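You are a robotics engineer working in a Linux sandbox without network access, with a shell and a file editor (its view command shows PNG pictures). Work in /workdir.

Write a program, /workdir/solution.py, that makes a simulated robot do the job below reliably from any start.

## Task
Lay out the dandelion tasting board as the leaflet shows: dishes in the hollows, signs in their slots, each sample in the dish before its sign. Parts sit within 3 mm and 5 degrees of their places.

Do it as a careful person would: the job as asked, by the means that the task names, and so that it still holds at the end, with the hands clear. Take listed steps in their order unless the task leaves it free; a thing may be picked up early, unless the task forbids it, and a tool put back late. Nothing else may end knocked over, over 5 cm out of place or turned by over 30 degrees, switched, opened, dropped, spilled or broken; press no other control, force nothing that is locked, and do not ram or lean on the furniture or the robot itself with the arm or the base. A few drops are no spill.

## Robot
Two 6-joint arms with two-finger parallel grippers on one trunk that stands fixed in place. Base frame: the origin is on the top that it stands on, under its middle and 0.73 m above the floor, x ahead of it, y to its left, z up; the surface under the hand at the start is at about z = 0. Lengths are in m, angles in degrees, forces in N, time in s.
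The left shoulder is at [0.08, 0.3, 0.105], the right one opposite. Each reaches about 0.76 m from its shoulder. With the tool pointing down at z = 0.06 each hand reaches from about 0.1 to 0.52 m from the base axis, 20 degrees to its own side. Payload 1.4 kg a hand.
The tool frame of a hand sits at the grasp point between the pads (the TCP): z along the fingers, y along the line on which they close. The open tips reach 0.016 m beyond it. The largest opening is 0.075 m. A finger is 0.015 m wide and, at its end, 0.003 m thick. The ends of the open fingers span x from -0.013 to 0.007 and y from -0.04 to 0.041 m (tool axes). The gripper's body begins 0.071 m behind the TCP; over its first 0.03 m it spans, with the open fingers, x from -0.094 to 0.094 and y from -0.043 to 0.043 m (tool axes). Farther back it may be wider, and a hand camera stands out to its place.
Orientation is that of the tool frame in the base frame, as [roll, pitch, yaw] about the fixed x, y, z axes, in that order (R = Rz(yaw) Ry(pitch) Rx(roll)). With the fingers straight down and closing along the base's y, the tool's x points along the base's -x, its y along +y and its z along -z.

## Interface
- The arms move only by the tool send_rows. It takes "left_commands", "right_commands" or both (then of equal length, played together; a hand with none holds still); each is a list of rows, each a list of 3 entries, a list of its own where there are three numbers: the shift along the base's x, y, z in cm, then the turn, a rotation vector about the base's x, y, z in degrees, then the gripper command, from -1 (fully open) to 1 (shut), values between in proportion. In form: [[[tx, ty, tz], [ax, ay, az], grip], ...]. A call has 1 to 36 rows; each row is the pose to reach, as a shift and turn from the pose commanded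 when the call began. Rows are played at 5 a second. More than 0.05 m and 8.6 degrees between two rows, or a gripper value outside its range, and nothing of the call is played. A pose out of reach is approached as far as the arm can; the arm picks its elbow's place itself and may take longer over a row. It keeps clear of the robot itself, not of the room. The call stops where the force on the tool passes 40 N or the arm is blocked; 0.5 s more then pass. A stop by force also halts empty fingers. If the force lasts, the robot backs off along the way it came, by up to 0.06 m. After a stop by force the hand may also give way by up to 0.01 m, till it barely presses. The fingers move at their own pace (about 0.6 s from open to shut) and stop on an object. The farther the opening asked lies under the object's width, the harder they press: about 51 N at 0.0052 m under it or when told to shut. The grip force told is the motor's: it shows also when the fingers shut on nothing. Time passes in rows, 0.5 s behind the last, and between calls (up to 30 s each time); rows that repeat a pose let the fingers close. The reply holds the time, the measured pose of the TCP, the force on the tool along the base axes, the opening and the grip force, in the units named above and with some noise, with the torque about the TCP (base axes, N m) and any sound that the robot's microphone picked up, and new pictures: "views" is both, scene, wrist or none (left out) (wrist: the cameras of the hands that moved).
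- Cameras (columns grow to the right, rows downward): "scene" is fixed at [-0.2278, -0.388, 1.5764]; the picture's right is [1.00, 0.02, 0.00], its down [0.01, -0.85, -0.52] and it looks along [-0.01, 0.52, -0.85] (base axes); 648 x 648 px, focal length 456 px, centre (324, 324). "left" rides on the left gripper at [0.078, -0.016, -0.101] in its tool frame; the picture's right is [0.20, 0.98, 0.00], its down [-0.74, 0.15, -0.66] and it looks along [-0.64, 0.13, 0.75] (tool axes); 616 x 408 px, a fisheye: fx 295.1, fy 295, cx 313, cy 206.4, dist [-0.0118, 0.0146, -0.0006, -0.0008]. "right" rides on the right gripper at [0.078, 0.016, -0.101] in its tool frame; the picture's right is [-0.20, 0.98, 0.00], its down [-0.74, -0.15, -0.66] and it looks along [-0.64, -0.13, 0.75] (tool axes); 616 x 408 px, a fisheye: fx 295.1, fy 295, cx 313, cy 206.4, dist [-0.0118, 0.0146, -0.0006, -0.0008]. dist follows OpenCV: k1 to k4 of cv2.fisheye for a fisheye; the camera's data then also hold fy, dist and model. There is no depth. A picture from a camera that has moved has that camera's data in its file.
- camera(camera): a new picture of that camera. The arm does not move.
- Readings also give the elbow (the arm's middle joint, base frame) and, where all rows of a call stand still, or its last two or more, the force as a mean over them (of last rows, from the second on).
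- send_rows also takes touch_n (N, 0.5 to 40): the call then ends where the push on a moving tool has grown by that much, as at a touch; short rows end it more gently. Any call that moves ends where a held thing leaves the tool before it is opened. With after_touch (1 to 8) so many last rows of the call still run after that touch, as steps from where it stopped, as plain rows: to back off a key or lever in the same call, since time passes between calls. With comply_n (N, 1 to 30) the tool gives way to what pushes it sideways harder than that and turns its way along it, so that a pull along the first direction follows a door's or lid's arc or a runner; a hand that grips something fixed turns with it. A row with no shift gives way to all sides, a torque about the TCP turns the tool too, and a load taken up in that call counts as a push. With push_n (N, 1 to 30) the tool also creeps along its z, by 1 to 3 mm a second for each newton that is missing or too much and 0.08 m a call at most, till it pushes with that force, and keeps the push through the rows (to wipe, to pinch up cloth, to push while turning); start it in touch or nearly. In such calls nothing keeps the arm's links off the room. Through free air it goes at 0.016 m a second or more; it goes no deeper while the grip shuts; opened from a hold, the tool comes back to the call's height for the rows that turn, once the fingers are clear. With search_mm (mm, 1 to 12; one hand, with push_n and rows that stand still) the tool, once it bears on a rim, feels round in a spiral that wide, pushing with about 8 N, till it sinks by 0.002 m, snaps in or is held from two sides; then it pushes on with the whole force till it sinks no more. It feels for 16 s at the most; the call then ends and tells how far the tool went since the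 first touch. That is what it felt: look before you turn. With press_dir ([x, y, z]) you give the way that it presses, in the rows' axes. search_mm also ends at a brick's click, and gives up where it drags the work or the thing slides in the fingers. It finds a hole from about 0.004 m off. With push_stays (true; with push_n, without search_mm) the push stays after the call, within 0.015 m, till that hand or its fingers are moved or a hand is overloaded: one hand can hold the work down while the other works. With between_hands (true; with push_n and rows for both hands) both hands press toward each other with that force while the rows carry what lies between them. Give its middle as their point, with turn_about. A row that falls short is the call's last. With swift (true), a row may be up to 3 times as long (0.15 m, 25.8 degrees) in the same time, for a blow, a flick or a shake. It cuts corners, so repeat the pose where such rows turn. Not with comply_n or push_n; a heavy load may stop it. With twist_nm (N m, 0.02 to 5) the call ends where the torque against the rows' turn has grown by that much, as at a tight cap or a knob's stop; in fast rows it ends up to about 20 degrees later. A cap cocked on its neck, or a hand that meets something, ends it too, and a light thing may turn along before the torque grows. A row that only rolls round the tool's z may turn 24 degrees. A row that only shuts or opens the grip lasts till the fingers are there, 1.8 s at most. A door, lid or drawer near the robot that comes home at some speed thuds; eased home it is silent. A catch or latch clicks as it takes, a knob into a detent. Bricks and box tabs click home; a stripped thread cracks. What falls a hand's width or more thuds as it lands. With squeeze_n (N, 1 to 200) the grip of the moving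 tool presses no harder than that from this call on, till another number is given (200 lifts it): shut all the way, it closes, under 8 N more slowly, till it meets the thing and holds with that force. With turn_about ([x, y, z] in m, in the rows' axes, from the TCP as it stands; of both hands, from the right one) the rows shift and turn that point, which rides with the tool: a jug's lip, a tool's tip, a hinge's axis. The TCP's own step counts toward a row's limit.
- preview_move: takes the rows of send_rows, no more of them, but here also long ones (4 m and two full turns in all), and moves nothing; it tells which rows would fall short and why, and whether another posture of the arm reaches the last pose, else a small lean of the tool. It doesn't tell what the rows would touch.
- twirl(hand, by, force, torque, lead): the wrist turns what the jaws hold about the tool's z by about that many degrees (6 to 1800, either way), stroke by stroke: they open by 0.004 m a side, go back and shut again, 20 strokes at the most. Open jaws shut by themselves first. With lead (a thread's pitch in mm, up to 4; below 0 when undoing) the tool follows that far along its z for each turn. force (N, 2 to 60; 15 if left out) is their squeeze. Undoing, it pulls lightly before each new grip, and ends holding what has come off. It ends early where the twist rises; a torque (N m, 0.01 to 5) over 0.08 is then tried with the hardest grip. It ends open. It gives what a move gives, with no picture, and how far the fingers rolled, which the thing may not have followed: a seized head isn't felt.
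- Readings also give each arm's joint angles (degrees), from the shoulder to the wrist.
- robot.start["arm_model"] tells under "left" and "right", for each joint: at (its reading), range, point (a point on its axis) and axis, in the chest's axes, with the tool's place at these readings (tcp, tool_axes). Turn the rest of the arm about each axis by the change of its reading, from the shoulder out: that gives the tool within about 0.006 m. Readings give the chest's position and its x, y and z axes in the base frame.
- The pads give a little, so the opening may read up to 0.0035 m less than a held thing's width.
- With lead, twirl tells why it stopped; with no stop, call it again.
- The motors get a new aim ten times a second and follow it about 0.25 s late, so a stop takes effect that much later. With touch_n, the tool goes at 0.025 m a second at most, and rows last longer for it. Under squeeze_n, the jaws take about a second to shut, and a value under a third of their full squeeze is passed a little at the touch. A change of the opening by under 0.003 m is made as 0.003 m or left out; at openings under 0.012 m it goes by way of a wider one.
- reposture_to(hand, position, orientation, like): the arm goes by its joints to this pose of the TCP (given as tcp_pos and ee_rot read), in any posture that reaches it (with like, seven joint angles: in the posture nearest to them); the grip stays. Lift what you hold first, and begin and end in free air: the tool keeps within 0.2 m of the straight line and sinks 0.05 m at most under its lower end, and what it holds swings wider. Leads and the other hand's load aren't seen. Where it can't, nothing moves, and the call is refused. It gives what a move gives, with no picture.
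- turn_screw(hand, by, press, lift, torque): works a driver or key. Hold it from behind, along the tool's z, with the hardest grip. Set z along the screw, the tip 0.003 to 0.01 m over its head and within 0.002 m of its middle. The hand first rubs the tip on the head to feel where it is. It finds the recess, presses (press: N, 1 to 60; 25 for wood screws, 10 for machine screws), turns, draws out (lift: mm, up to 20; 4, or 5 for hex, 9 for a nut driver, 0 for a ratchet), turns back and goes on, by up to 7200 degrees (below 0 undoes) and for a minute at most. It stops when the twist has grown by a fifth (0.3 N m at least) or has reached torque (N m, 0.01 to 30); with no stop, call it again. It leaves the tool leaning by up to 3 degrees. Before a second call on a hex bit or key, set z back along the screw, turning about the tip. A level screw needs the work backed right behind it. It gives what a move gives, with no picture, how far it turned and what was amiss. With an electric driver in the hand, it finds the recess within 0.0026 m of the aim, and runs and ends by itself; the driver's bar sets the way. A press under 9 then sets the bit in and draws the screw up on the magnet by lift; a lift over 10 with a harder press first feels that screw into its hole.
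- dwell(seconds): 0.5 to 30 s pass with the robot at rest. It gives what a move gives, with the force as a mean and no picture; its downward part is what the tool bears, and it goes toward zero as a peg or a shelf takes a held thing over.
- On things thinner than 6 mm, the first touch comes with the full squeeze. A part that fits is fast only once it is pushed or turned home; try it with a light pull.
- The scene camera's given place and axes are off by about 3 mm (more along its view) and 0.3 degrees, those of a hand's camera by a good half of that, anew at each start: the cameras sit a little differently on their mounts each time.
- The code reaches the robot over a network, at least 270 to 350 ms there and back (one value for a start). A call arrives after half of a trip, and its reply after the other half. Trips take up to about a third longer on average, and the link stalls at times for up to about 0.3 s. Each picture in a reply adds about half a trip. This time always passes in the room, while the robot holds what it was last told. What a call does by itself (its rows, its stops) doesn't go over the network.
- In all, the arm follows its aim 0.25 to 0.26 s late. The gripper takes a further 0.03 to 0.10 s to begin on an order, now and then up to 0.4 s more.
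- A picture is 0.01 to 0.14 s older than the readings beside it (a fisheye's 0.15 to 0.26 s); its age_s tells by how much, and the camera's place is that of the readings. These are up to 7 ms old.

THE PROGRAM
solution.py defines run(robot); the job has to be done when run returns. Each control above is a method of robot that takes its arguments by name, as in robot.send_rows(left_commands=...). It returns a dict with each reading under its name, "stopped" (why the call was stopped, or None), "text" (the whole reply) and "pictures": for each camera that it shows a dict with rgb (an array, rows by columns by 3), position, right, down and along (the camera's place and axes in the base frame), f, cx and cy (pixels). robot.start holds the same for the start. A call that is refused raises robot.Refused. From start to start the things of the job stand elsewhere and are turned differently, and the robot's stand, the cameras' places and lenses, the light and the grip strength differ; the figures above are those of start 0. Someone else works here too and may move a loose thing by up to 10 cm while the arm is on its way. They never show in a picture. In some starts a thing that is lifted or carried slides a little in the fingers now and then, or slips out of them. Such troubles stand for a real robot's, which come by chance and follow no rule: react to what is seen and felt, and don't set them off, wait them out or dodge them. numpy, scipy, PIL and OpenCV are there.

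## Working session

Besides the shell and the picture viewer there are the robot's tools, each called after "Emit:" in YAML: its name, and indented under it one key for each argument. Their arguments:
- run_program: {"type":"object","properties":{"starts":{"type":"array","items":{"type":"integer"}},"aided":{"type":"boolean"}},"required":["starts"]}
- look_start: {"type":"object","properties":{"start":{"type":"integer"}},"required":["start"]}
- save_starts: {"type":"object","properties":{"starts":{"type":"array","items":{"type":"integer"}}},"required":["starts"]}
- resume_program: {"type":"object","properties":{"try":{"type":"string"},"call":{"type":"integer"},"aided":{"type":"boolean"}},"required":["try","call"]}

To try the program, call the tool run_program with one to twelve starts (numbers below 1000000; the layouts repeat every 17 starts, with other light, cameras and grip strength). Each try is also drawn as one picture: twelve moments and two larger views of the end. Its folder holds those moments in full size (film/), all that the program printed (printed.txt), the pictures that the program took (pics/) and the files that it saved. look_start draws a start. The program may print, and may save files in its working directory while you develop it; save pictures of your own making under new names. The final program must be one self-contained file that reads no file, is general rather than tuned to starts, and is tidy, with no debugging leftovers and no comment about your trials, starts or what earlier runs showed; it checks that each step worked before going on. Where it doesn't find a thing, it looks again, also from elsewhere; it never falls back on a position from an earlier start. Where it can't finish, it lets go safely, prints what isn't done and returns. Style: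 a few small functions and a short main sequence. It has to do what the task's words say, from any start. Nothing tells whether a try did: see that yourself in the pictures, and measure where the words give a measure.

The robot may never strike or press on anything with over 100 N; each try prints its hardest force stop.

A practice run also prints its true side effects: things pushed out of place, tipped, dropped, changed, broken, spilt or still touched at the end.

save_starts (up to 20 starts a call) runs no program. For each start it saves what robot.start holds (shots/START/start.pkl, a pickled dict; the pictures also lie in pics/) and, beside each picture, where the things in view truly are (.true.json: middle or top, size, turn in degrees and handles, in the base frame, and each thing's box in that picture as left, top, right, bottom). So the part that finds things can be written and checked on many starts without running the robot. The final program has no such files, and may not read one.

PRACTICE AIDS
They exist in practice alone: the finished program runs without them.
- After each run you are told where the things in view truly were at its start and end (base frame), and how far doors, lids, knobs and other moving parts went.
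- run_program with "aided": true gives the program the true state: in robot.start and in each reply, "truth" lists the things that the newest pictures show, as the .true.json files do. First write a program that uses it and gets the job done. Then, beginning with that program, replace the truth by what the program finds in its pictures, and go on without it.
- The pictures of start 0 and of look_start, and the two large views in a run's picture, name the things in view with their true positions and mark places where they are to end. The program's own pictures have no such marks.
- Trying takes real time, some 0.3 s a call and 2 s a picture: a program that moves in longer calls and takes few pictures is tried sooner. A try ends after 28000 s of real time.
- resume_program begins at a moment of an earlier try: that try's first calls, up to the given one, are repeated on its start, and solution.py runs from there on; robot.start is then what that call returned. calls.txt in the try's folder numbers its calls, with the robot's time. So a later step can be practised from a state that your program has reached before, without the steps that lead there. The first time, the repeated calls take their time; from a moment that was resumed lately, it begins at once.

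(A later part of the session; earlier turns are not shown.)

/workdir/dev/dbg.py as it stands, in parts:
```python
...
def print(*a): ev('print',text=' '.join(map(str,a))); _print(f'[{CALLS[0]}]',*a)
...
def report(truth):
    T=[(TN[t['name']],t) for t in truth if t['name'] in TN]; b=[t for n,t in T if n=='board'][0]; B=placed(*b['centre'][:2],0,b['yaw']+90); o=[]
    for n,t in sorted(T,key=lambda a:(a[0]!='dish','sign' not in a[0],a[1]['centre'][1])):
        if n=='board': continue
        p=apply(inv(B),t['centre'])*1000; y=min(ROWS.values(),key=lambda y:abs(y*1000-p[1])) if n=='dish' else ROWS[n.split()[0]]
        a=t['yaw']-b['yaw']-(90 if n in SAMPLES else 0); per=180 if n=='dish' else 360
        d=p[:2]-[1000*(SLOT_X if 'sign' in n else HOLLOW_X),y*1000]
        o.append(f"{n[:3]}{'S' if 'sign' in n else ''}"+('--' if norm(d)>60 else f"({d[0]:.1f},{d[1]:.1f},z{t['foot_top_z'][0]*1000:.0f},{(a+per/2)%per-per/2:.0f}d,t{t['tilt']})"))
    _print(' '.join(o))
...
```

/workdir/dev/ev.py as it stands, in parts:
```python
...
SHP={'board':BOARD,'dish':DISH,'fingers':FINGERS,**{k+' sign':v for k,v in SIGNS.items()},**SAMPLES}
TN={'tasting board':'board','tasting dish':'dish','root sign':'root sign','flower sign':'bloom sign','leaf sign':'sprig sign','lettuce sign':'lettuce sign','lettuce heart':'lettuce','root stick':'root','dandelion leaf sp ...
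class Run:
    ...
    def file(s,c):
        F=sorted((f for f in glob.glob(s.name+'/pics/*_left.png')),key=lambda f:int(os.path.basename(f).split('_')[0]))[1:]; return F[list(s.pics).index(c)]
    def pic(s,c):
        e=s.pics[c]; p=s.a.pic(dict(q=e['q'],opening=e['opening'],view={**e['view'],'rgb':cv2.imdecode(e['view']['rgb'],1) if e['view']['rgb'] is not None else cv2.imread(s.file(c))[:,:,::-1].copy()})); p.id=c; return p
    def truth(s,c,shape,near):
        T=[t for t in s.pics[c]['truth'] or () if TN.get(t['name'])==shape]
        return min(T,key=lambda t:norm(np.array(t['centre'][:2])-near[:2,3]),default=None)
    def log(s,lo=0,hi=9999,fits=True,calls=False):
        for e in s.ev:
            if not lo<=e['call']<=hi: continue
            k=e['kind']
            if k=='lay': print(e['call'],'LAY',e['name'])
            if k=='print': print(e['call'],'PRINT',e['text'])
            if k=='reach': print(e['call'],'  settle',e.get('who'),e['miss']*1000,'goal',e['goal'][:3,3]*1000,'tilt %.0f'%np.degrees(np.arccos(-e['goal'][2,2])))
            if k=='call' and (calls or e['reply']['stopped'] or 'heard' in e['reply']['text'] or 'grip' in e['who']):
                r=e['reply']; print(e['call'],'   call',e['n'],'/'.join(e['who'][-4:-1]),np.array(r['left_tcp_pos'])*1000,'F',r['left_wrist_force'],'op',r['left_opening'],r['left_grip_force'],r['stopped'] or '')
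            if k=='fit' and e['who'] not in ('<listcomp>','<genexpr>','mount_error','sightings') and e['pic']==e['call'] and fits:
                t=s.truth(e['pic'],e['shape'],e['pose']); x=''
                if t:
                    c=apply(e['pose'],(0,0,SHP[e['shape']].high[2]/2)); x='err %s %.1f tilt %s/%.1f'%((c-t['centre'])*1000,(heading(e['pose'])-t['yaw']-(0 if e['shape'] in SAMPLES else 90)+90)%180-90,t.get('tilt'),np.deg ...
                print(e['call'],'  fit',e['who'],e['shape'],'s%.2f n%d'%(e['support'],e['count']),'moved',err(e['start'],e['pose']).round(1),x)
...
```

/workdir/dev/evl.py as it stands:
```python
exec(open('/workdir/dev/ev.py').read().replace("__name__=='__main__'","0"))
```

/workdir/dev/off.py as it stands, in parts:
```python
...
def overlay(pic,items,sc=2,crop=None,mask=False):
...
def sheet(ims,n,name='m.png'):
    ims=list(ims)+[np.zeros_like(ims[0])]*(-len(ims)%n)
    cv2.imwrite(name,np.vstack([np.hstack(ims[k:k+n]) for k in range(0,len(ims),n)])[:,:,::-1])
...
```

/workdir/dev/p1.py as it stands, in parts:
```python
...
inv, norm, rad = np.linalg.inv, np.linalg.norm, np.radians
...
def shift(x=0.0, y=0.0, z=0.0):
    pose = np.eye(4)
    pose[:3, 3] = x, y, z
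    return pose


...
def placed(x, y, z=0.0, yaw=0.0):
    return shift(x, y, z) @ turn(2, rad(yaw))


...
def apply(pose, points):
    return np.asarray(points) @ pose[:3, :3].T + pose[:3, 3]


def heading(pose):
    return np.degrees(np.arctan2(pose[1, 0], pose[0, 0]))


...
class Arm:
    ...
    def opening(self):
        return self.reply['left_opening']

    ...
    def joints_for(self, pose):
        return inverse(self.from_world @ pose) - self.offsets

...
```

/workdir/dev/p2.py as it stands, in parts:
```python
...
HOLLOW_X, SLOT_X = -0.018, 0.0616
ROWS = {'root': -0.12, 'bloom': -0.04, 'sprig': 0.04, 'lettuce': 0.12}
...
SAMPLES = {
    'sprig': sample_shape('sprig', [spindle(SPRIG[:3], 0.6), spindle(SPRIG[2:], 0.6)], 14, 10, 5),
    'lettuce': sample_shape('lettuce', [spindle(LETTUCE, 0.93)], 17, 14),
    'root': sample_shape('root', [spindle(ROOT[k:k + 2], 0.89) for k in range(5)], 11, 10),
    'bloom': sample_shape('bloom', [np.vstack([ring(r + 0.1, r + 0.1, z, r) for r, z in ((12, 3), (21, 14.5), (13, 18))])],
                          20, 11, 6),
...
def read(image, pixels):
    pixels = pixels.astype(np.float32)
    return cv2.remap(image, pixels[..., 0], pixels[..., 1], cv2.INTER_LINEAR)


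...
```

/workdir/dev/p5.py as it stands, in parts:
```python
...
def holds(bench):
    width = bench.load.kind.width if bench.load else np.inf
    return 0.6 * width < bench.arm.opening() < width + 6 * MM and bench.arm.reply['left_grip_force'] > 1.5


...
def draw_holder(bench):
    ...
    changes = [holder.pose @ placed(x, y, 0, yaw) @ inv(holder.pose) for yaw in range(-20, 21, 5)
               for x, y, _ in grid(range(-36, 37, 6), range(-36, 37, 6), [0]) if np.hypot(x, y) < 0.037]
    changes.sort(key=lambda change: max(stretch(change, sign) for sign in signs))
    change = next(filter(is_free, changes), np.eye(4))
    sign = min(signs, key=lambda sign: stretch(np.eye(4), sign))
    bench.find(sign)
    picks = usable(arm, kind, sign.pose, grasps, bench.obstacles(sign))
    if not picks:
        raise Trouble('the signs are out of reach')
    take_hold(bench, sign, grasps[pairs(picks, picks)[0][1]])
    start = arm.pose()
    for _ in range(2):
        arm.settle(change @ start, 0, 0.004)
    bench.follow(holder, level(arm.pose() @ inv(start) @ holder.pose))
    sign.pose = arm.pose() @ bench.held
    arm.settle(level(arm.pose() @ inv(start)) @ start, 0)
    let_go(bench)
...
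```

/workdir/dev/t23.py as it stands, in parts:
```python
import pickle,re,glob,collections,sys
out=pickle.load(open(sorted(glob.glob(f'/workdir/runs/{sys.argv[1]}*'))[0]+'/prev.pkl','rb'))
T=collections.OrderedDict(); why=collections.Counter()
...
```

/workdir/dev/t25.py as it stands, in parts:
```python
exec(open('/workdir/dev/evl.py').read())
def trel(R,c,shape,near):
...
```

```bash
cd /workdir/dev; cat > t26.py <<'E'
exec(open('/workdir/dev/evl.py').read())
def crops(items,sc=4,size=(400,400),n=4):
    ims=[]
    for name,c,shape in items:
        R=RR.get(name) or RR.setdefault(name,Run(name)); p=R.pic(c)
        F=[e for e in R.ev if e['kind']=='fit' and e['pic']==c and e['shape']==shape]
        f=F[0] if F[0]['support']>.8 else max(F,key=lambda e:e['support'])
        im=overlay(p,[(SHP[shape],f['pose'],(255,0,255))],sc,size); cv2.putText(im,f"{name[4:]} {c} {f['who']} {f['support']:.2f}",(3,14),0,.5,(255,255,0),1); ims.append(im)
    sheet(ims,n)
RR={}
E
python3 ev.py 017_start11 308 325 | cut -c1-150; python3 - <<'E'
exec(open('/workdir/dev/t26.py').read())
crops([('017_start11',c,'bloom') for c in (308,311,313,320,324,342)]+[('017_start4',470,'bloom'),('017_start2',403,'lettuce')],4,(380,380))
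E
```

```text
309   fit refit bloom s0.92 n60 moved [ 1.2  0.1 -0.  -0.   0.  -0.6] err [-2.13  0.52 -0.02] 14.7 tilt 0/0.0
310   settle take_hold [-0.17  0.81  0.09] goal [180.87 162.51  53.98] tilt 0
310   fit refit bloom s0.92 n60 moved [ 2.2  0.4 -0.   0.   0.  -3.3] err [-1.39 -0.25 -0.02] 12.0 tilt 0/0.0
311   settle take_hold [ 0.36 -0.71  0.16] goal [181.61 161.74  21.98] tilt 0
311   fit refit bloom s0.92 n60 moved [ 1.9  0.1 -0.   0.   0.  -4. ] err [-1.85 -0.09 -0.03] 11.3 tilt 0/0.1
312    call 6 attempt/take_hold/grip [185.5 160.5  19.8] F [0.1, 0.2, -0.1] op 0.0367 6.6 
313   fit refit bloom s0.90 n35 moved [-0.4 -0.8 -0.  -0.   0.  -2.2] err [-2.8  -0.11 -1.07] 9.1 tilt 0/0.1
317   fit slid bloom s0.90 n35 moved [-0.1  0.3 -0.1  0.   1.1 -0.1] err [ 0.47  0.45 -1.1 ] 9.6 tilt 1/1.0
317   fit sight_board board s0.75 n83 moved [-3.5  0.3  0.2 -0.  -0.   0. ] err [-1.06 -0.42  0.22] -0.7 tilt 0/0.0
317   fit sight_place dish s1.00 n127 moved [ 0.8  1.1  0.6 -0.3  0.1  0. ] err [-1.1   0.56  0.87] -0.7 tilt 0/0.4
318   settle carry_to [ 0.52 -0.22 -0.16] goal [377.48 323.31  74.84] tilt 1
318   fit slid bloom s0.97 n37 moved [-0.1  0.1 -0.2  0.   0.7 -0.1] err [ 1.2   0.81 -1.63] 9.2 tilt 1/0.4
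318   fit sight_board board s0.89 n75 moved [ 0.8  0.3  0.5 -0.  -0.   0. ] err [-0.21 -0.15  0.52] -0.7 tilt 0/0.0
318   fit sight_place dish s1.00 n127 moved [ 0.4  1.1  0.2 -0.3  0.1  0.1] err [-0.56  0.85  0.68] -0.6 tilt 0/0.3
319   settle hover [ 0.43 -0.19 -0.32] goal [377.99 323.72  67.9 ] tilt 1
319   fit slid bloom s0.97 n37 moved [ 0.1  0.1  0.   0.   0.4 -0.1] err [ 0.64  0.24 -0.54] 9.4 tilt 1/0.1
319   fit sight_board board s0.90 n88 moved [-0.1 -0.5  0.5 -0.1  0.   0. ] err [-0.32 -0.58  0.45] -0.7 tilt 0/0.1
319   fit sight_place dish s1.00 n124 moved [ 0.5  1.   0.5 -0.3  0.1  0. ] err [-0.56  0.35  0.98] -0.6 tilt 0/0.5
320   settle hover [-0.23  0.06  0.23] goal [377.94 323.21  47.87] tilt 0
320   fit slid bloom s0.86 n25 moved [-0.2  0.2 -0.1 -0.   0.  -0.1] err [ 0.8   0.58 -1.14] 9.4 tilt 1/0.1
320   fit sight_board board s0.76 n29 moved [-0.   0.2  0.5 -0.1  0.   0.1] err [-0.34 -0.41  0.49] -0.6 tilt 0/0.1
320   fit sight_place dish s1.00 n134 moved [ 0.5  1.6 -0.  -0.5  0.1  0. ] err [-0.52  1.1   0.51] -0.6 tilt 0/0.6
321    call 6 attempt/let_go/grip [375.4 321.2  44. ] F [0.0, 1.0, -0.4] op 0.0398 0.1 
324   fit refit bloom s0.98 n58 moved [-1.3  5.4  0.  -0.   0.   1. ] err [-3.62 -0.5   1.87] 12.3 tilt 0/0.1
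324   fit sight_board board s0.87 n175 moved [ 2.4  0.5 -0.   0.2  0.1  0.1] err [ 2.13 -0.07 -0.04] -0.5 tilt 0/0.2
324   fit sight_place dish s1.00 n164 moved [-2.5  1.4 -0.3 -0.1  0.1 -0.3] err [-1.01  1.21 -0.4 ] -0.8 tilt 0/0.2
325    call 6 plan/allows/grip [359.6 321.9 111.7] F [-0.4, -0.5, -0.5] op 0.0558 0.1 Traceback (most recent call last):
  File "<stdin>", line 2, in <module>
  File "<string>", line 5, in crops
  File "<string>", line 11, in pic
KeyError: 308
```

```bash
cd /workdir/dev; python3 - <<'E'
exec(open('/workdir/dev/t26.py').read())
crops([('017_start11',c,'bloom') for c in (309,311,313,320,324)]+[('017_start4',470,'bloom'),('017_start2',403,'lettuce'),('017_start7',332,'lettuce')],4,(380,380))
R=RR['017_start11']; a=cv2.imread('m.png'); b=np.hstack([cv2.imread(R.file(320)),cv2.imread(R.file(324))]); b=cv2.resize(b,(1520,503))
cv2.imwrite('m.png',np.vstack([a,b]))
E
```

```text
(no output)
```

View /workdir/dev/m.png

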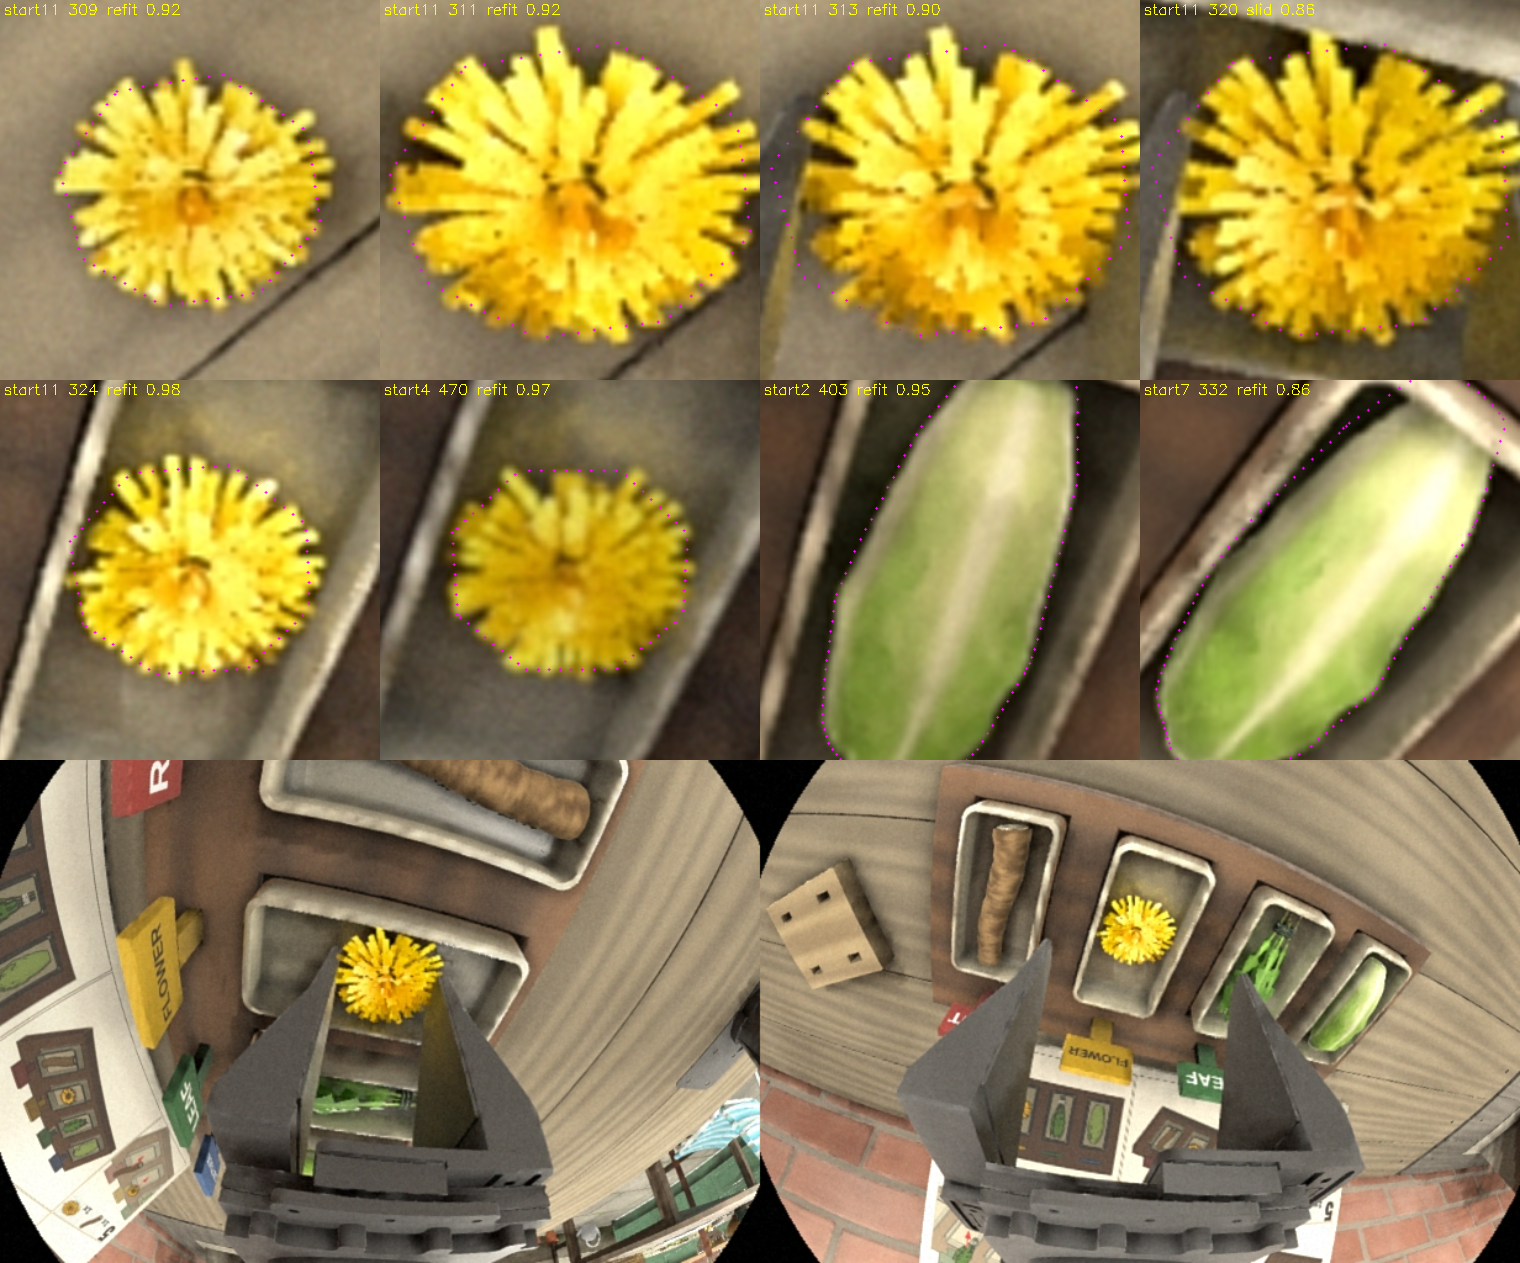

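```bash
cd /workdir/dev; cat > lg.py <<'E'
exec(open('/workdir/dev/evl.py').read())
def brief(R,lo,hi,keep=('refit','slid')):
    L={}
    for e in R.ev:
        c=e['call']
        if not lo<=c<=hi: continue
        k=e['kind']; o=L.setdefault(c,[])
        if k=='call':
            r=e['reply']; w=[x for x in e['who'] if x not in('play','_r','call','run','lay','attempt','travel','swing','settle','slide')]
            o.append('/'.join(w[-2:]))
            if 'left_opening' in r: o.append('op%.1f'%(r['left_opening']*1000)+(' g%.0f'%r['left_grip_force'] if r['left_grip_force']>1 else '')+(' F%.0f'%norm(r['left_wrist_force']) if norm(r['left_wrist_force'])>3.5 else '')+(' STOP' if r['stopped'] else '')+(' SHORT' if 'out of reach' in r['text'] else '')+(' HEARD' if 'heard' in r['text'] or 'sound' in r['text'] else ''))
        if k=='reach': o.append('miss%s z%.0f'%(str((e['miss']*1000).round(1)).replace('  ',' '),e['goal'][2,3]*1000)+(' sag%.1f'%np.degrees(np.abs(e['sag']).max()) if np.abs(e['sag']).max()>rad(1.2) else ''))
        if k=='print': o.append('PRINT '+e['text'][:60])
        if k=='lay': o.append('LAY '+e['name'])
        if k=='fit' and e['who'] in keep and e['pic']==c and sum('<' in x for x in o)<1:
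            t=R.truth(c,e['shape'],e['pose']); x=''
            if t:
                m=apply(e['pose'],(0,0,SHP[e['shape']].high[2]/2)); x='e%s y%.0f t%s/%.0f'%(str(((m-t['centre'])*1000).round().astype(int)).replace('  ',' '),(heading(e['pose'])-t['yaw']-(0 if e['shape'] in SAMPLES else 90)+180)%360-180,t.get('tilt'),np.degrees(np.arccos(min(1,e['pose'][2,2]))))
            o.append('<%.2f %s>'%(e['support'],x))
    for c,o in L.items(): print(c,*o)
if __name__=='__main__':
    R=Run(sys.argv[1]); a=[int(v) for v in sys.argv[2:]]
    for lo,hi in zip(a[::2],a[1::2]): brief(R,lo,hi); print()
E
python3 lg.py 017_start8 190 212 522 534
```

```text
190 find/go op74.6 <1.00 e[-3 -3 2] y0 t0/0>
191 allows/grip op74.6
192 plan/allows
193 take_hold/go op74.6 <1.00 e[-3 -2 2] y1 t0/1>
194 take_hold op74.6 miss[-0.4 -0.3 1.3] z61 <0.99 e[-2 -2 1] y1 t0/1>
195 take_hold op74.6 miss[-0.2 -0.6 0.3] z28 <0.92 e[-2 -2 1] y1 t0/1>
196 take_hold/grip op51.7 g21
197 carry_to/rise op51.5 g26
198 carry_to/rise op51.5 g26
199 carry_to/go op51.5 g26 <0.82 e[ 0 -1 1] y1 t1/0>
200 carry_to op51.5 g26 miss[ 0.6 0.1 -1.8] z64 <1.00 e[ 1 -3 2] y1 t1/0>
201 carry_to/hover op51.5 g26 miss[ 0.3 -0.  0.7] z55 <0.99 e[ 0 -2 1] y1 t1/0>
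202 carry_to/hover op51.5 g26 miss[ 0.1 -0.8 0.1] z55 <0.98 e[ 1 -2 1] y1 t1/0>
203 carry_to op51.5 g26 F5 miss[1.1 0.1 8.7] z44
204 carry_to/hover op51.5 g26 miss[ 0.9 -0.1 -0.7] z55 <0.96 e[ 1 -2 2] y1 t1/1>
205 carry_to/hover op51.5 g26 miss[-1.1 0.1 -0.1] z55 <0.96 e[ 0 -2 2] y1 t1/1>
206 carry_to op51.5 g26 miss[ 0.1 -1.1 8. ] z43
207 carry_to/hover op51.5 g26 miss[ 0.8 -0.5 0.7] z54 <0.97 e[ 1 -1 2] y1 t3/2>
208 carry_to/hover op51.5 g27 miss[ 0.4 -0.7 -0.3] z55 <0.97 e[ 0 -1 1] y1 t1/1>
209 carry_to/hover op51.5 g26 miss[-0.4 -0.3 0.8] z55 <0.96 e[ 0 -2 1] y1 t1/0>
210 carry_to/hover op51.5 g26 miss[-0.2 -0.6 -0.1] z55 <0.99 e[ 1 -2 1] y1 t1/0>
211 carry_to op51.5 g26 miss[-0.7 -0.4 5.3] z44
212 carry_to/hover op51.5 g26 miss[-1.2 -1.8 -0.6] z55 <1.00 e[ 0 -2 2] y1 t1/1>

522 allows/grip op49.9
523 plan/allows
524 allows/grip op40.0
525 plan/allows
526 allows/grip op49.9
527 plan/allows
528 take_hold/go op49.9 <0.96 e[ 0 -4 -1] y1 t0/0>
529 take_hold op49.9 SHORT miss[-0.3 -2.4 24.5] z52 sag2.5 <0.91 e[ 0 -4 -1] y-0 t0/0>
530 take_hold op49.9 SHORT miss[-0.3 -2.2 56.5] z20 sag2.5 <0.92 e[ 0 -5 -1] y-0 t0/0>
531 take_hold op49.9 SHORT miss[ 0.8 -2. 56. ] z20 sag2.5 <0.96 e[ 0 -5 -1] y1 t0/0>
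532 take_hold op49.9 miss[ 0.9 -2.2 55.2] z20 sag2.5 <0.95 e[ 0 -5 -1] y1 t0/0>
533 take_hold/grip op0.0 g30 PRINT Trying again: the sprig is not between the fingers
534 let_go/grip op5.9
```

```bash
cd /workdir/dev; python3 lg.py 017_start8 596 606; python3 - <<'E'
exec(open('/workdir/dev/evl.py').read())
R=Run('017_start8')
for e in R.ev:
    if e['kind']=='call' and e['call'] in (523,525,527,528,529,530,600,601,602,603):
        r=e['reply']; print(e['call'],r.get('left_tcp_pos'),r.get('left_ee_rot'),r.get('left_joint angles'),[l for l in r['text'].split('\n') if 'reach' in l or 'short' in l])
    if e['kind']=='reach' and e['call'] in (520,521,529,530,600,601,602,603): print('  sag',np.degrees(e['sag']),'goal q',np.degrees(R.a.joints_for(e['goal'])))
for c in (202,203,205,206,210,211,213,214,216,217):
    if c not in R.pics: continue
    T=R.pics[c]['truth']; b=[t for t in T if t['name']=='tasting board'][0]; B=placed(*b['centre'][:2],0,b['yaw']+90)
    d=max((t for t in T if t['name']=='tasting dish'),key=lambda t:t['centre'][1]); F=[e for e in R.ev if e['kind']=='fit' and e['pic']==c]
    x=''
    if len(F)>1: x=(err(F[-1]['pose']@shift(HOLLOW_X,.12,0),F[0]['pose']).round(1),F[-1]['support'].round(2),F[-1]['count'])
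    print(c,(apply(inv(B),d['centre'])*1000-[-18,120,11]).round(1),d['yaw']-b['yaw'],d['tilt'],x)
E
```

```text
596 let_go/rise op5.9 PRINT not done: sprig LAY lettuce
597 find/go op75.0 <1.00 e[ 4 -4 2] y-0 t0/0>
598 allows/grip op54.3
599 plan/allows
600 take_hold/go op54.3 <1.00 e[ 3 -2 2] y0 t0/0>
601 take_hold op54.3 miss[ 1.9 -6.9 4.5] z61 sag2.5 <1.00 e[ 4 -3 2] y0 t0/0>
602 take_hold op54.3 miss[ 2.6 -11.1 36.9] z29 sag2.5 <1.00 e[ 4 -4 2] y-0 t0/0>
603 take_hold op54.3 miss[ 1.9 -10.6 32.8] z29 sag2.5 <1.00 e[ 4 -4 2] y0 t0/0>
604 take_hold op54.3 miss[ 2. -10.7 32.5] z29 sag2.5 <1.00 e[ 4 -4 2] y0 t0/0>
605 take_hold/grip op0.0 g4 PRINT Trying again: the lettuce is not between the fingers
606 let_go/grip op5.9

523 None None None ["left hand would fall short: row 5, 6 (row 5: the arm would meet the robot's body; short by 0.015 m and 7.0 degrees; no clear posture reaches the last pose from here; it does with the tool turned by [-2.0, 14.0, 4.0] degrees about the base axes)"]
525 None None None ["left hand would fall short: row 5, 6 (row 5: the arm would meet the robot's body; short by 0.015 m and 7.0 degrees; no clear posture reaches the last pose from here; it does with the tool turned by [-2.0, 14.0, 4.0] degrees about the base axes)"]
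527 None None None ['every row is in reach']
528 [0.129, 0.2011, 0.0731] [179.6, -31.8, 98.2] [68.9, 6.8, 0.0, 123.4, 80.8, 97.1, -11.0] []
529 [0.1289, 0.201, 0.0706] [179.6, -31.9, 98.1] [69.0, 7.2, 0.0, 123.8, 80.3, 97.1, -10.9] ["left hand out of reach, approached as far as the arm can: row 2 (row 2: the arm would meet the robot's body; short by 0.009 m and 0.0 degrees)"]
  sag [-0.04  2.45  2.5  -2.5   0.2  -0.11] goal q [ 69.12   9.73 127.37  74.3   97.44 -11.04]
530 [0.1289, 0.201, 0.0706] [179.6, -31.9, 98.1] [69.0, 7.2, 0.0, 123.8, 80.3, 97.1, -10.9] ["left hand out of reach, approached as far as the arm can: row 1 (row 1: the arm would meet the robot's body; short by 0.017 m and 3.0 degrees)"]
  sag [ 0.33  2.5   2.5  -2.5   0.47 -0.29] goal q [ 69.67  14.21 130.72  66.42  97.58 -11.26]
600 [0.1377, -0.1326, 0.0989] [-177.4, 1.2, 142.1] [75.8, 48.3, 0.0, 41.8, 87.3, 88.7, 37.8] []
601 [0.1394, -0.1362, 0.0688] [-178.2, 0.4, 142.8] [75.7, 49.5, 0.0, 46.8, 82.2, 88.9, 38.5] []
  sag [-0.26 -1.57  2.5  -2.5  -1.34 -1.04] goal q [75.05 45.38 55.21 77.11 86.9  37.64]
602 [0.1411, -0.1411, 0.0704] [-174.0, 2.7, 142.7] [75.0, 44.8, 0.0, 54.6, 74.8, 86.9, 37.7] []
  sag [-0.23 -1.08  2.5  -2.5  -1.31 -1.05] goal q [75.04 45.63 61.99 70.   86.95 37.69]
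603 [0.1402, -0.1417, 0.0662] [-174.4, 2.3, 142.6] [75.1, 45.6, 0.0, 54.2, 74.9, 87.0, 37.7] []
  sag [-0.25 -0.97  2.5  -2.5  -1.32 -1.11] goal q [75.09 45.97 61.41 70.25 86.93 37.61]
202 [ 2.8  0.5 27. ] -1.0 1 (array([ 0.1, -0.7, 29.6, -0. ,  0. ,  0.1]), np.float64(0.85), np.int64(180))
203 [ 3.8  0.6 24. ] -1.0 2 
205 [ 3.7  1.6 26. ] -1.0 1 (array([ 0.9, -0.3, 29.6, -0.2,  0.4, -0.1]), np.float64(0.83), np.int64(187))
206 [ 3.8  0.6 23. ] -1.0 3 
210 [ 0.8  0.5 26. ] -1.0 1 (array([-1.9, -0.6, 29.1,  0.2,  0.1,  0.1]), np.float64(0.95), np.int64(182))
211 [-0.2  0.4 21. ] -1.0 1 
213 [ 2.6  4.5 27. ] -1.0 1 (array([-0.5,  3.6, 29.8,  0.6, -0.2, -0.4]), np.float64(0.89), np.int64(200))
214 [ 2.6  5.5 27. ] -1.0 1 (array([-0.1,  4.5, 29.5,  0.5,  0.2, -0.1]), np.float64(0.85), np.int64(193))
216 [ 2.7  3.5 26. ] -1.0 0 
217 [ 3.8 -0.4 26. ] -1.0 0 (array([ 0.8, -1.6, 28.6, -0.1,  1.1, -0.2]), np.float64(0.87), np.int64(193))
```

```bash
cd /workdir/dev; python3 lg.py 017_start6 112 122 214 226 338 356 456 496; python3 - <<'E'
exec(open('/workdir/dev/evl.py').read())
for n in (8,2,4,5,6,7,9,10,11,13,14,16):
    R=Run(f'017_start{n}'); print(n,[(e['call'],[x for x in e['who'] if x not in('play','_r','call','travel','swing','settle','slide')][-1]) for e in R.ev if e['kind']=='call' and 'out of reach' in e['reply']['text']][:8])
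E
```

```text
112 find/go op74.7 <1.00 e[-2 0 3] y-0 t0/2>
113 allows/grip op71.6
114 plan/allows
115 take_hold/go op71.6 <1.00 e[-2 -1 2] y0 t0/2>
116 take_hold op71.6 miss[-0.5 0.1 1.4] z81 <1.00 e[-2 -1 2] y0 t0/2>
117 take_hold op71.6 miss[0.4 0.1 1.4] z49 <1.00 e[-1 -1 1] y0 t0/1>
118 take_hold/grip op51.5 g21
119 carry_to/rise op51.5 g21
120 carry_to/rise op27.9 STOP PRINT Trying again: stopped in row 3 (left hand): the held thing l
121 let_go/grip op33.8
122 let_go/rise op33.8

214 find/go op74.7 <1.00 e[-3 0 2] y-0 t0/2>
215 allows/grip op71.6
216 plan/allows
217 take_hold/go op71.6 <1.00 e[-3 0 2] y-0 t0/3>
218 take_hold op71.6 miss[ 0.2 -0.1 2.4] z81 <1.00 e[-3 0 2] y-0 t0/2>
219 take_hold op71.6 miss[-0.1 0.3 -0.6] z49 <1.00 e[-2 1 2] y-1 t0/2>
220 take_hold/grip op51.5 g22
221 carry_to/rise op52.4
222 carry_to/rise op34.4 STOP PRINT Trying again: stopped in row 1 (left hand): the held thing l
223 let_go/grip op40.6
224 let_go/rise op40.6
225 let_go/rise op40.6
226 find/go op74.7 <0.00 e[ -2  1 -20] y-1 t0/0> LAY root sign

338 find/go op75.0 <0.95 e[-1 0 0] y0 t0/0> LAY lettuce
339 find/go op75.0 <1.00 e[-2 -1 2] y-1 t0/0>
340 allows/grip op53.9
341 plan/allows
342 take_hold/go op53.9 <1.00 e[-2 -2 2] y-1 t0/0>
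343 take_hold op53.9 miss[ 0.5 -0.1 0.1] z61 <1.00 e[-2 -2 2] y-1 t0/0>
344 take_hold op53.9 miss[-1.1 0. -0.5] z29 <0.98 e[-2 -2 2] y-1 t0/0>
345 take_hold/grip op33.2 g5
346 take_hold/look op33.2 g6 <0.78 e[-1 -2 2] y-1 t1/0>
347 carry_to/rise op33.2 g6
348 carry_to/rise op33.2 g6
349 carry_to/go op32.9 g3 <0.92 e[-2 2 -1] y-0 t2/2>
350 carry_to op32.9 g2 miss[0.4 0.2 0.4] z83 <0.84 e[-1 1 0] y-0 t1/0>
351 carry_to/hover op32.9 g3 miss[-0.4 0.6 -0.2] z77 <0.74 e[-1 2 0] y-1 t1/0>
352 carry_to/hover op28.8 g7 miss[ 3.9 0.8 -2.5] z76 <0.60 e[-3 0 2] y-0 t10/3> PRINT Trying again: the lettuce cannot be put down as it is held
353 recover/rise op28.8 g7
354 recover/rise op28.8 g6
355 recover/go op28.8 g7
356 recover op28.8 g7 miss[-1.7 2.3 0.7] z60

456 plan/allows
457 take_hold/go op40.9 <0.99 e[-3 0 1] y-0 t0/0>
458 take_hold op40.9 miss[-0.4 0.7 -0.2] z54 <0.94 e[-2 1 1] y0 t0/0>
459 take_hold op40.9 miss[ 0.3 -0.5 -0. ] z22 <0.79 e[-2 2 1] y0 t0/0>
460 take_hold/grip op19.5 g3
461 take_hold/look op19.5 g3 <0.80 e[-2 2 1] y0 t1/0>
462 carry_to/rise op19.5 g3
463 carry_to/rise op19.5 g3
464 carry_to/go op19.5 g4 <0.86 e[ 3 0 -2] y-0 t1/1>
465 carry_to op19.5 g3 miss[ 0.1 -0.1 -0.2] z77 <0.84 e[ 3 0 -2] y-0 t1/0>
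466 carry_to/hover op19.5 g4 miss[-1.  0.5 0.8] z70 <0.82 e[ 3 1 -1] y0 t1/0>
467 carry_to/hover op19.5 g3 miss[ 0.5 -0.6 0.7] z70 <0.84 e[ 3 0 -1] y-1 t1/0>
468 carry_to/hover op19.5 g3 miss[-0.2 0.  1.1] z70 <0.84 e[ 3 1 -1] y-1 t1/0>
469 carry_to/hover op19.5 g3 miss[ 0.6 0.1 -0.5] z50 <0.87 e[ 3 1 -1] y-1 t1/0>
470 let_go/grip op22.6
471 let_go/rise op22.6
472 let_go/rise op22.6
473 find/go op75.0 <0.93 e[-1 1 2] y-0 t0/0>
474 allows/grip op40.9
475 plan/allows
476 take_hold/go op40.9 <0.95 e[-2 0 2] y-0 t0/0>
477 take_hold op40.9 miss[-0.2 0. -0.6] z81 <0.91 e[0 0 2] y-0 t0/1>
478 take_hold op40.9 F5 miss[-0.7 -0.5 10.4] z49 <0.85 e[0 0 2] y-0 t0/1>
479 take_hold op40.9 F10 miss[ 0.4 -0.9 10.1] z49 <0.85 e[1 0 2] y-0 t0/0>
480 take_hold op40.9 F11 miss[ 0. -1.  9.7] z49 <0.81 e[ 1 -1 2] y-0 t0/0>
481 take_hold/grip op12.7 g8 F9
482 take_hold/look op12.7 g7 F9 <0.16 e[ 1 10 2] y-1 t0/0>
483 carry_to/rise op0.0 STOP PRINT Trying again: stopped in row 5 (left hand): the held thing l
484 let_go/grip op4.0
485 let_go/rise op4.0
486 let_go/rise op4.0
487 find/go op74.7 <0.00 e[ 0 15 -23] y-0 t0/0>
488 allows/grip op40.9
489 plan/allows
490 take_hold/go op40.9 <0.94 e[0 0 1] y0 t0/0>
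491 take_hold op40.9 miss[ 1.2 -0. -8.7] z80 <0.92 e[1 0 1] y0 t0/0>
492 take_hold op40.9 F6 miss[ 0.2 -0.5 11.5] z48 <0.87 e[0 0 1] y0 t0/0>
493 take_hold op40.9 F10 miss[ 0.6 -0.9 11. ] z48 <0.88 e[0 0 1] y0 t0/0>
494 take_hold op40.9 F12 miss[ 0.8 -1.1 10.8] z48 <0.86 e[-1 0 1] y0 t0/0>
495 take_hold/grip op8.4 g3 F10 PRINT Trying again: the root is not between the fingers
496 let_go/grip op11.8 SHORT

8 [(529, 'take_hold'), (530, 'take_hold'), (531, 'take_hold'), (536, 'rise')]
2 []
4 []
5 []
6 [(496, 'grip')]
7 []
9 []
10 []
11 []
13 []
14 []
16 []
```

```bash
cd /workdir/dev; cat > t27.py <<'E'
exec(open('/workdir/dev/evl.py').read())
def rel(R,c,name):
    T=R.pics[c]['truth']; b=[t for t in T if t['name']=='tasting board']; t=[t for t in T if TN.get(t['name'])==name]
    if not b or not t: return None
    B=placed(*b[0]['centre'][:2],0,b[0]['yaw']+90); t=t[0]
    p=apply(inv(B),t['centre'])*1000-[-18,ROWS[name]*1000,0]
    D=[apply(inv(B),d['centre'])*1000-[-18,ROWS[name]*1000,0] for d in T if d['name']=='tasting dish']; d=min(D,key=norm) if D else np.zeros(3)
    return p,(t['yaw']-b[0]['yaw']-90+180)%360-180,t['tilt'],d,t['foot_top_z'][0]*1000
def carries(R):
    cur=None; name=None
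    for e in R.ev:
        if e['kind']=='lay': name=e['name']
        if e['kind']!='call' or 'left_opening' not in e['reply']: continue
        w=e['who']; r=e['reply']
        if 'take_hold' in w and 'grip' in w: cur=dict(name=name,c0=e['call'],ops=[],w=r['left_opening']*1000,g=r['left_grip_force'])
        elif cur and 'let_go' in w: cur['c1']=e['call']; cur['rel']=r['left_opening']*1000; cur['rec']='recover' in w; yield cur; cur=None
        elif cur: cur['ops'].append((e['call'],r['left_opening']*1000,r['stopped'],[x for x in w if x in('rise','go','hover','carry_to','recover')][-1:]))
if __name__=='__main__':
  out=[]
  for n in sorted(glob.glob(f'/workdir/runs/{sys.argv[1]}*')):
    R=Run(os.path.basename(n))
    for k in carries(R):
        if k['name'] not in SAMPLES or k['w']<12: continue
        ch=[]; last=k['w']
        for c,o,s,w in k['ops']:
            if abs(o-last)>0.7: ch.append(f"{c}{(w or ['-'])[0][0]}:{o:.1f}"); last=o
        nxt=[c for c in R.pics if c>k['c1']]; r=nxt and rel(R,nxt[0],k['name'])
        x='' if not r or norm(r[0][:2])>70 else 'at %5.1f %5.1f y%.0f t%d z%.0f dish %4.1f %4.1f'%(*r[0][:2],r[1],r[2],r[4],*r[3][:2])
        out.append((k['name'],f"{n[-2:].replace('t','')} {k['c0']} w{k['w']:.1f} g{k['g']:.0f} {' '.join(ch)} {'REC' if k['rec'] else ''} {x}"))
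  for n in sys.argv[2:]:
    print(n); [print('  ',t) for m,t in out if m==n]
E
python3 t27.py 017 lettuce sprig root
```

```text
lettuce
   10 248 w34.3 g4   at   0.6   0.1 y0 t0 z24 dish  0.6  0.1
   11 230 w33.8 g5   at   1.8   0.5 y-1 t0 z24 dish  0.8  0.5
   2 390 w33.6 g8   at  -0.1  -0.3 y-2 t0 z24 dish -0.1 -0.3
   2 409 w33.0 g6   at   0.9  -0.3 y0 t0 z24 dish -0.1 -0.3
   2 428 w33.3 g6   at  -3.1  -0.3 y1 t0 z24 dish -0.1 -0.3
   2 451 w33.0 g6   at   7.9   0.8 y-2 t0 z24 dish  0.9 -0.3
   4 365 w34.3 g4   at   0.6   0.1 y1 t0 z24 dish -1.5  0.9
   4 382 w37.1 g7 384r:17.7 385r:0.0 REC at  -5.2  -3.3 y2 t0 z24 dish -1.4 -0.1
   4 396 w33.5 g7   at   0.7  -0.9 y1 t0 z24 dish -1.4 -0.1
   5 241 w35.4 g13 242-:34.0  at   0.9  -1.5 y0 t0 z24 dish -0.2  0.4
   6 345 w33.2 g5 352h:28.8 REC 
   6 367 w31.3 g12 368-:30.1 REC 
   6 386 w32.2 g2 387-:29.5 REC 
   6 412 w31.6 g14 413-:30.1  at   0.4   0.9 y0 t0 z24 dish -0.5 -0.2
   7 295 w33.8 g6   at   0.1   0.3 y0 t0 z24 dish  1.1  1.3
   7 315 w32.9 g6   at  -6.0  -2.6 y0 t0 z24 dish  1.1  1.3
   7 338 w30.9 g4 339-:24.4 340r:5.8 REC at  -4.9   0.4 y0 t0 z24 dish  1.1  1.3
   7 356 w33.8 g4   at   4.1   1.3 y0 t0 z24 dish  1.1  1.3
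   9 305 w34.1 g11 306-:33.0 REC 
   9 326 w33.3 g6  REC 
   9 346 w33.3 g6   at   1.6   0.1 y0 t0 z24 dish  0.6  0.1
sprig
   10 216 w31.0 g2  REC 
   10 226 w30.0 g5   at  -1.0   1.8 y-1 t0 z24 dish  0.1  0.9
   11 190 w28.4 g7   
   11 206 w30.1 g6   at  -1.5   1.3 y-1 t0 z24 dish  0.5  1.4
   16 348 w29.9 g7   at  -2.1   0.0 y0 t0 z24 dish -1.1  0.1
   16 367 w20.0 g3 369r:4.5 370r:0.0 REC at  -2.4   5.0 y2 t0 z24 dish -0.1 -0.9
   16 383 w27.0 g3 385r:13.5 386r:0.0 REC at  -2.4   5.0 y2 t0 z24 dish -1.0 -1.9
   16 399 w48.1 g6  REC at  -3.4   4.9 y2 t0 z24 dish -1.0 -1.9
   16 411 w33.1 g5  REC at  -3.3   3.9 y3 t7 z24 dish -2.0 -3.0
   16 432 w27.9 g6 434r:16.7 REC at  -3.3   3.9 y6 t0 z24 dish -1.1 -0.9
   2 367 w30.3 g5   at  -0.7  -1.3 y-2 t0 z24 dish -0.7 -0.3
   4 343 w30.3 g6   at  -1.9   0.7 y0 t0 z24 dish  0.1  0.9
   5 203 w25.5 g2 204-:23.5  
   5 220 w29.9 g8   at  -2.4   0.3 y0 t0 z24 dish  0.6  0.4
   6 323 w31.3 g2 324-:29.5  at  -1.6   0.4 y0 t0 z24 dish -0.7  1.5
   7 259 w30.3 g5   at  -1.3  -0.7 y-1 t0 z24 dish -0.3  0.3
   7 284 w44.7 g3  REC at  -1.3   0.3 y-1 t0 z24 dish -0.3  0.3
   9 198 w28.6 g3 203c:17.9 REC 
   9 213 w29.1 g5  REC 
   9 240 w29.6 g7  REC 
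   9 261 w29.4 g5   at  27.3  -1.3 y-177 t167 z21 dish  0.2 -1.1
   9 281 w27.0 g3 283r:0.0 REC at  19.3  -0.8 y-174 t169 z21 dish  0.2 -1.1
   9 295 w47.6 g6  REC at  19.3  -0.8 y-174 t169 z21 dish -0.8 -1.2
root
   10 266 w19.5 g4   at  -1.6  -0.7 y0 t0 z24 dish -0.7  0.4
   10 285 w19.8 g5   at  -3.6  -0.8 y1 t0 z24 dish -0.7  0.4
   10 304 w19.2 g8   at  -2.6  -1.7 y0 t0 z24 dish -0.7  0.4
   10 325 w19.5 g7   at   0.4  -0.5 y0 t0 z24 dish -0.7  0.4
   11 251 w19.6 g4   at  -2.8  -0.8 y1 t0 z24 dish -0.8  0.3
   11 269 w19.6 g6   at  -2.8  -0.8 y1 t0 z24 dish -0.8  0.3
   11 291 w19.4 g5   at   0.2  -0.7 y0 t0 z24 dish -0.8  0.3
   16 462 w19.6 g5   at  -1.7  -1.2 y1 t0 z24 dish  0.3 -1.1
   16 481 w19.1 g9   at  -2.6  -2.2 y1 t0 z24 dish  0.3 -1.1
   16 501 w19.3 g7   at   0.3  -1.1 y1 t0 z24 dish  0.3 -1.1
   16 525 w19.4 g7   at  -0.6  -2.1 y1 t0 z24 dish  0.3 -1.1
   2 473 w19.8 g4   at  -1.9  -1.4 y1 t0 z24 dish -0.9 -0.3
   4 418 w19.7 g11   at  -1.6  -0.7 y1 t0 z24 dish  0.4 -0.5
   4 436 w19.7 g6   at   0.4  -0.5 y1 t0 z24 dish  0.4 -0.5
   5 262 w19.7 g4   at   0.2   0.3 y1 t0 z24 dish  0.2  0.3
   5 285 w19.0 g8   at  -1.8  -0.8 y1 t0 z24 dish  0.2  0.3
   5 304 w19.4 g7   at   0.2  -0.7 y1 t0 z24 dish  0.2  0.3
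   6 460 w19.5 g3   at  -1.6  -0.2 y1 t0 z24 dish  0.3  1.0
   6 481 w12.7 g8 483r:0.0 REC at  -3.0  -7.3 y2 t0 z24 dish  0.3  1.0
   6 531 w15.2 g4 533r:0.0 REC at  -4.6 -11.5 y3 t0 z24 dish  0.3  1.0
   7 375 w19.6 g5   
   7 391 w19.5 g6   at  -2.1  -0.7 y0 t0 z24 dish -2.1 -0.7
   7 409 w19.5 g7   at  -3.1  -0.6 y0 t0 z24 dish -2.1 -0.7
   7 430 w19.3 g8   at  -3.1  -0.6 y0 t0 z24 dish -2.1 -0.7
   7 451 w19.6 g4   at  -1.1  -0.7 y0 t0 z24 dish -2.1 -0.7
   9 365 w19.8 g4   at  -1.6  -0.7 y0 t0 z24 dish -1.7  0.3
   9 383 w19.5 g7   at  -0.6  -1.6 y0 t0 z24 dish -1.7  0.3
```

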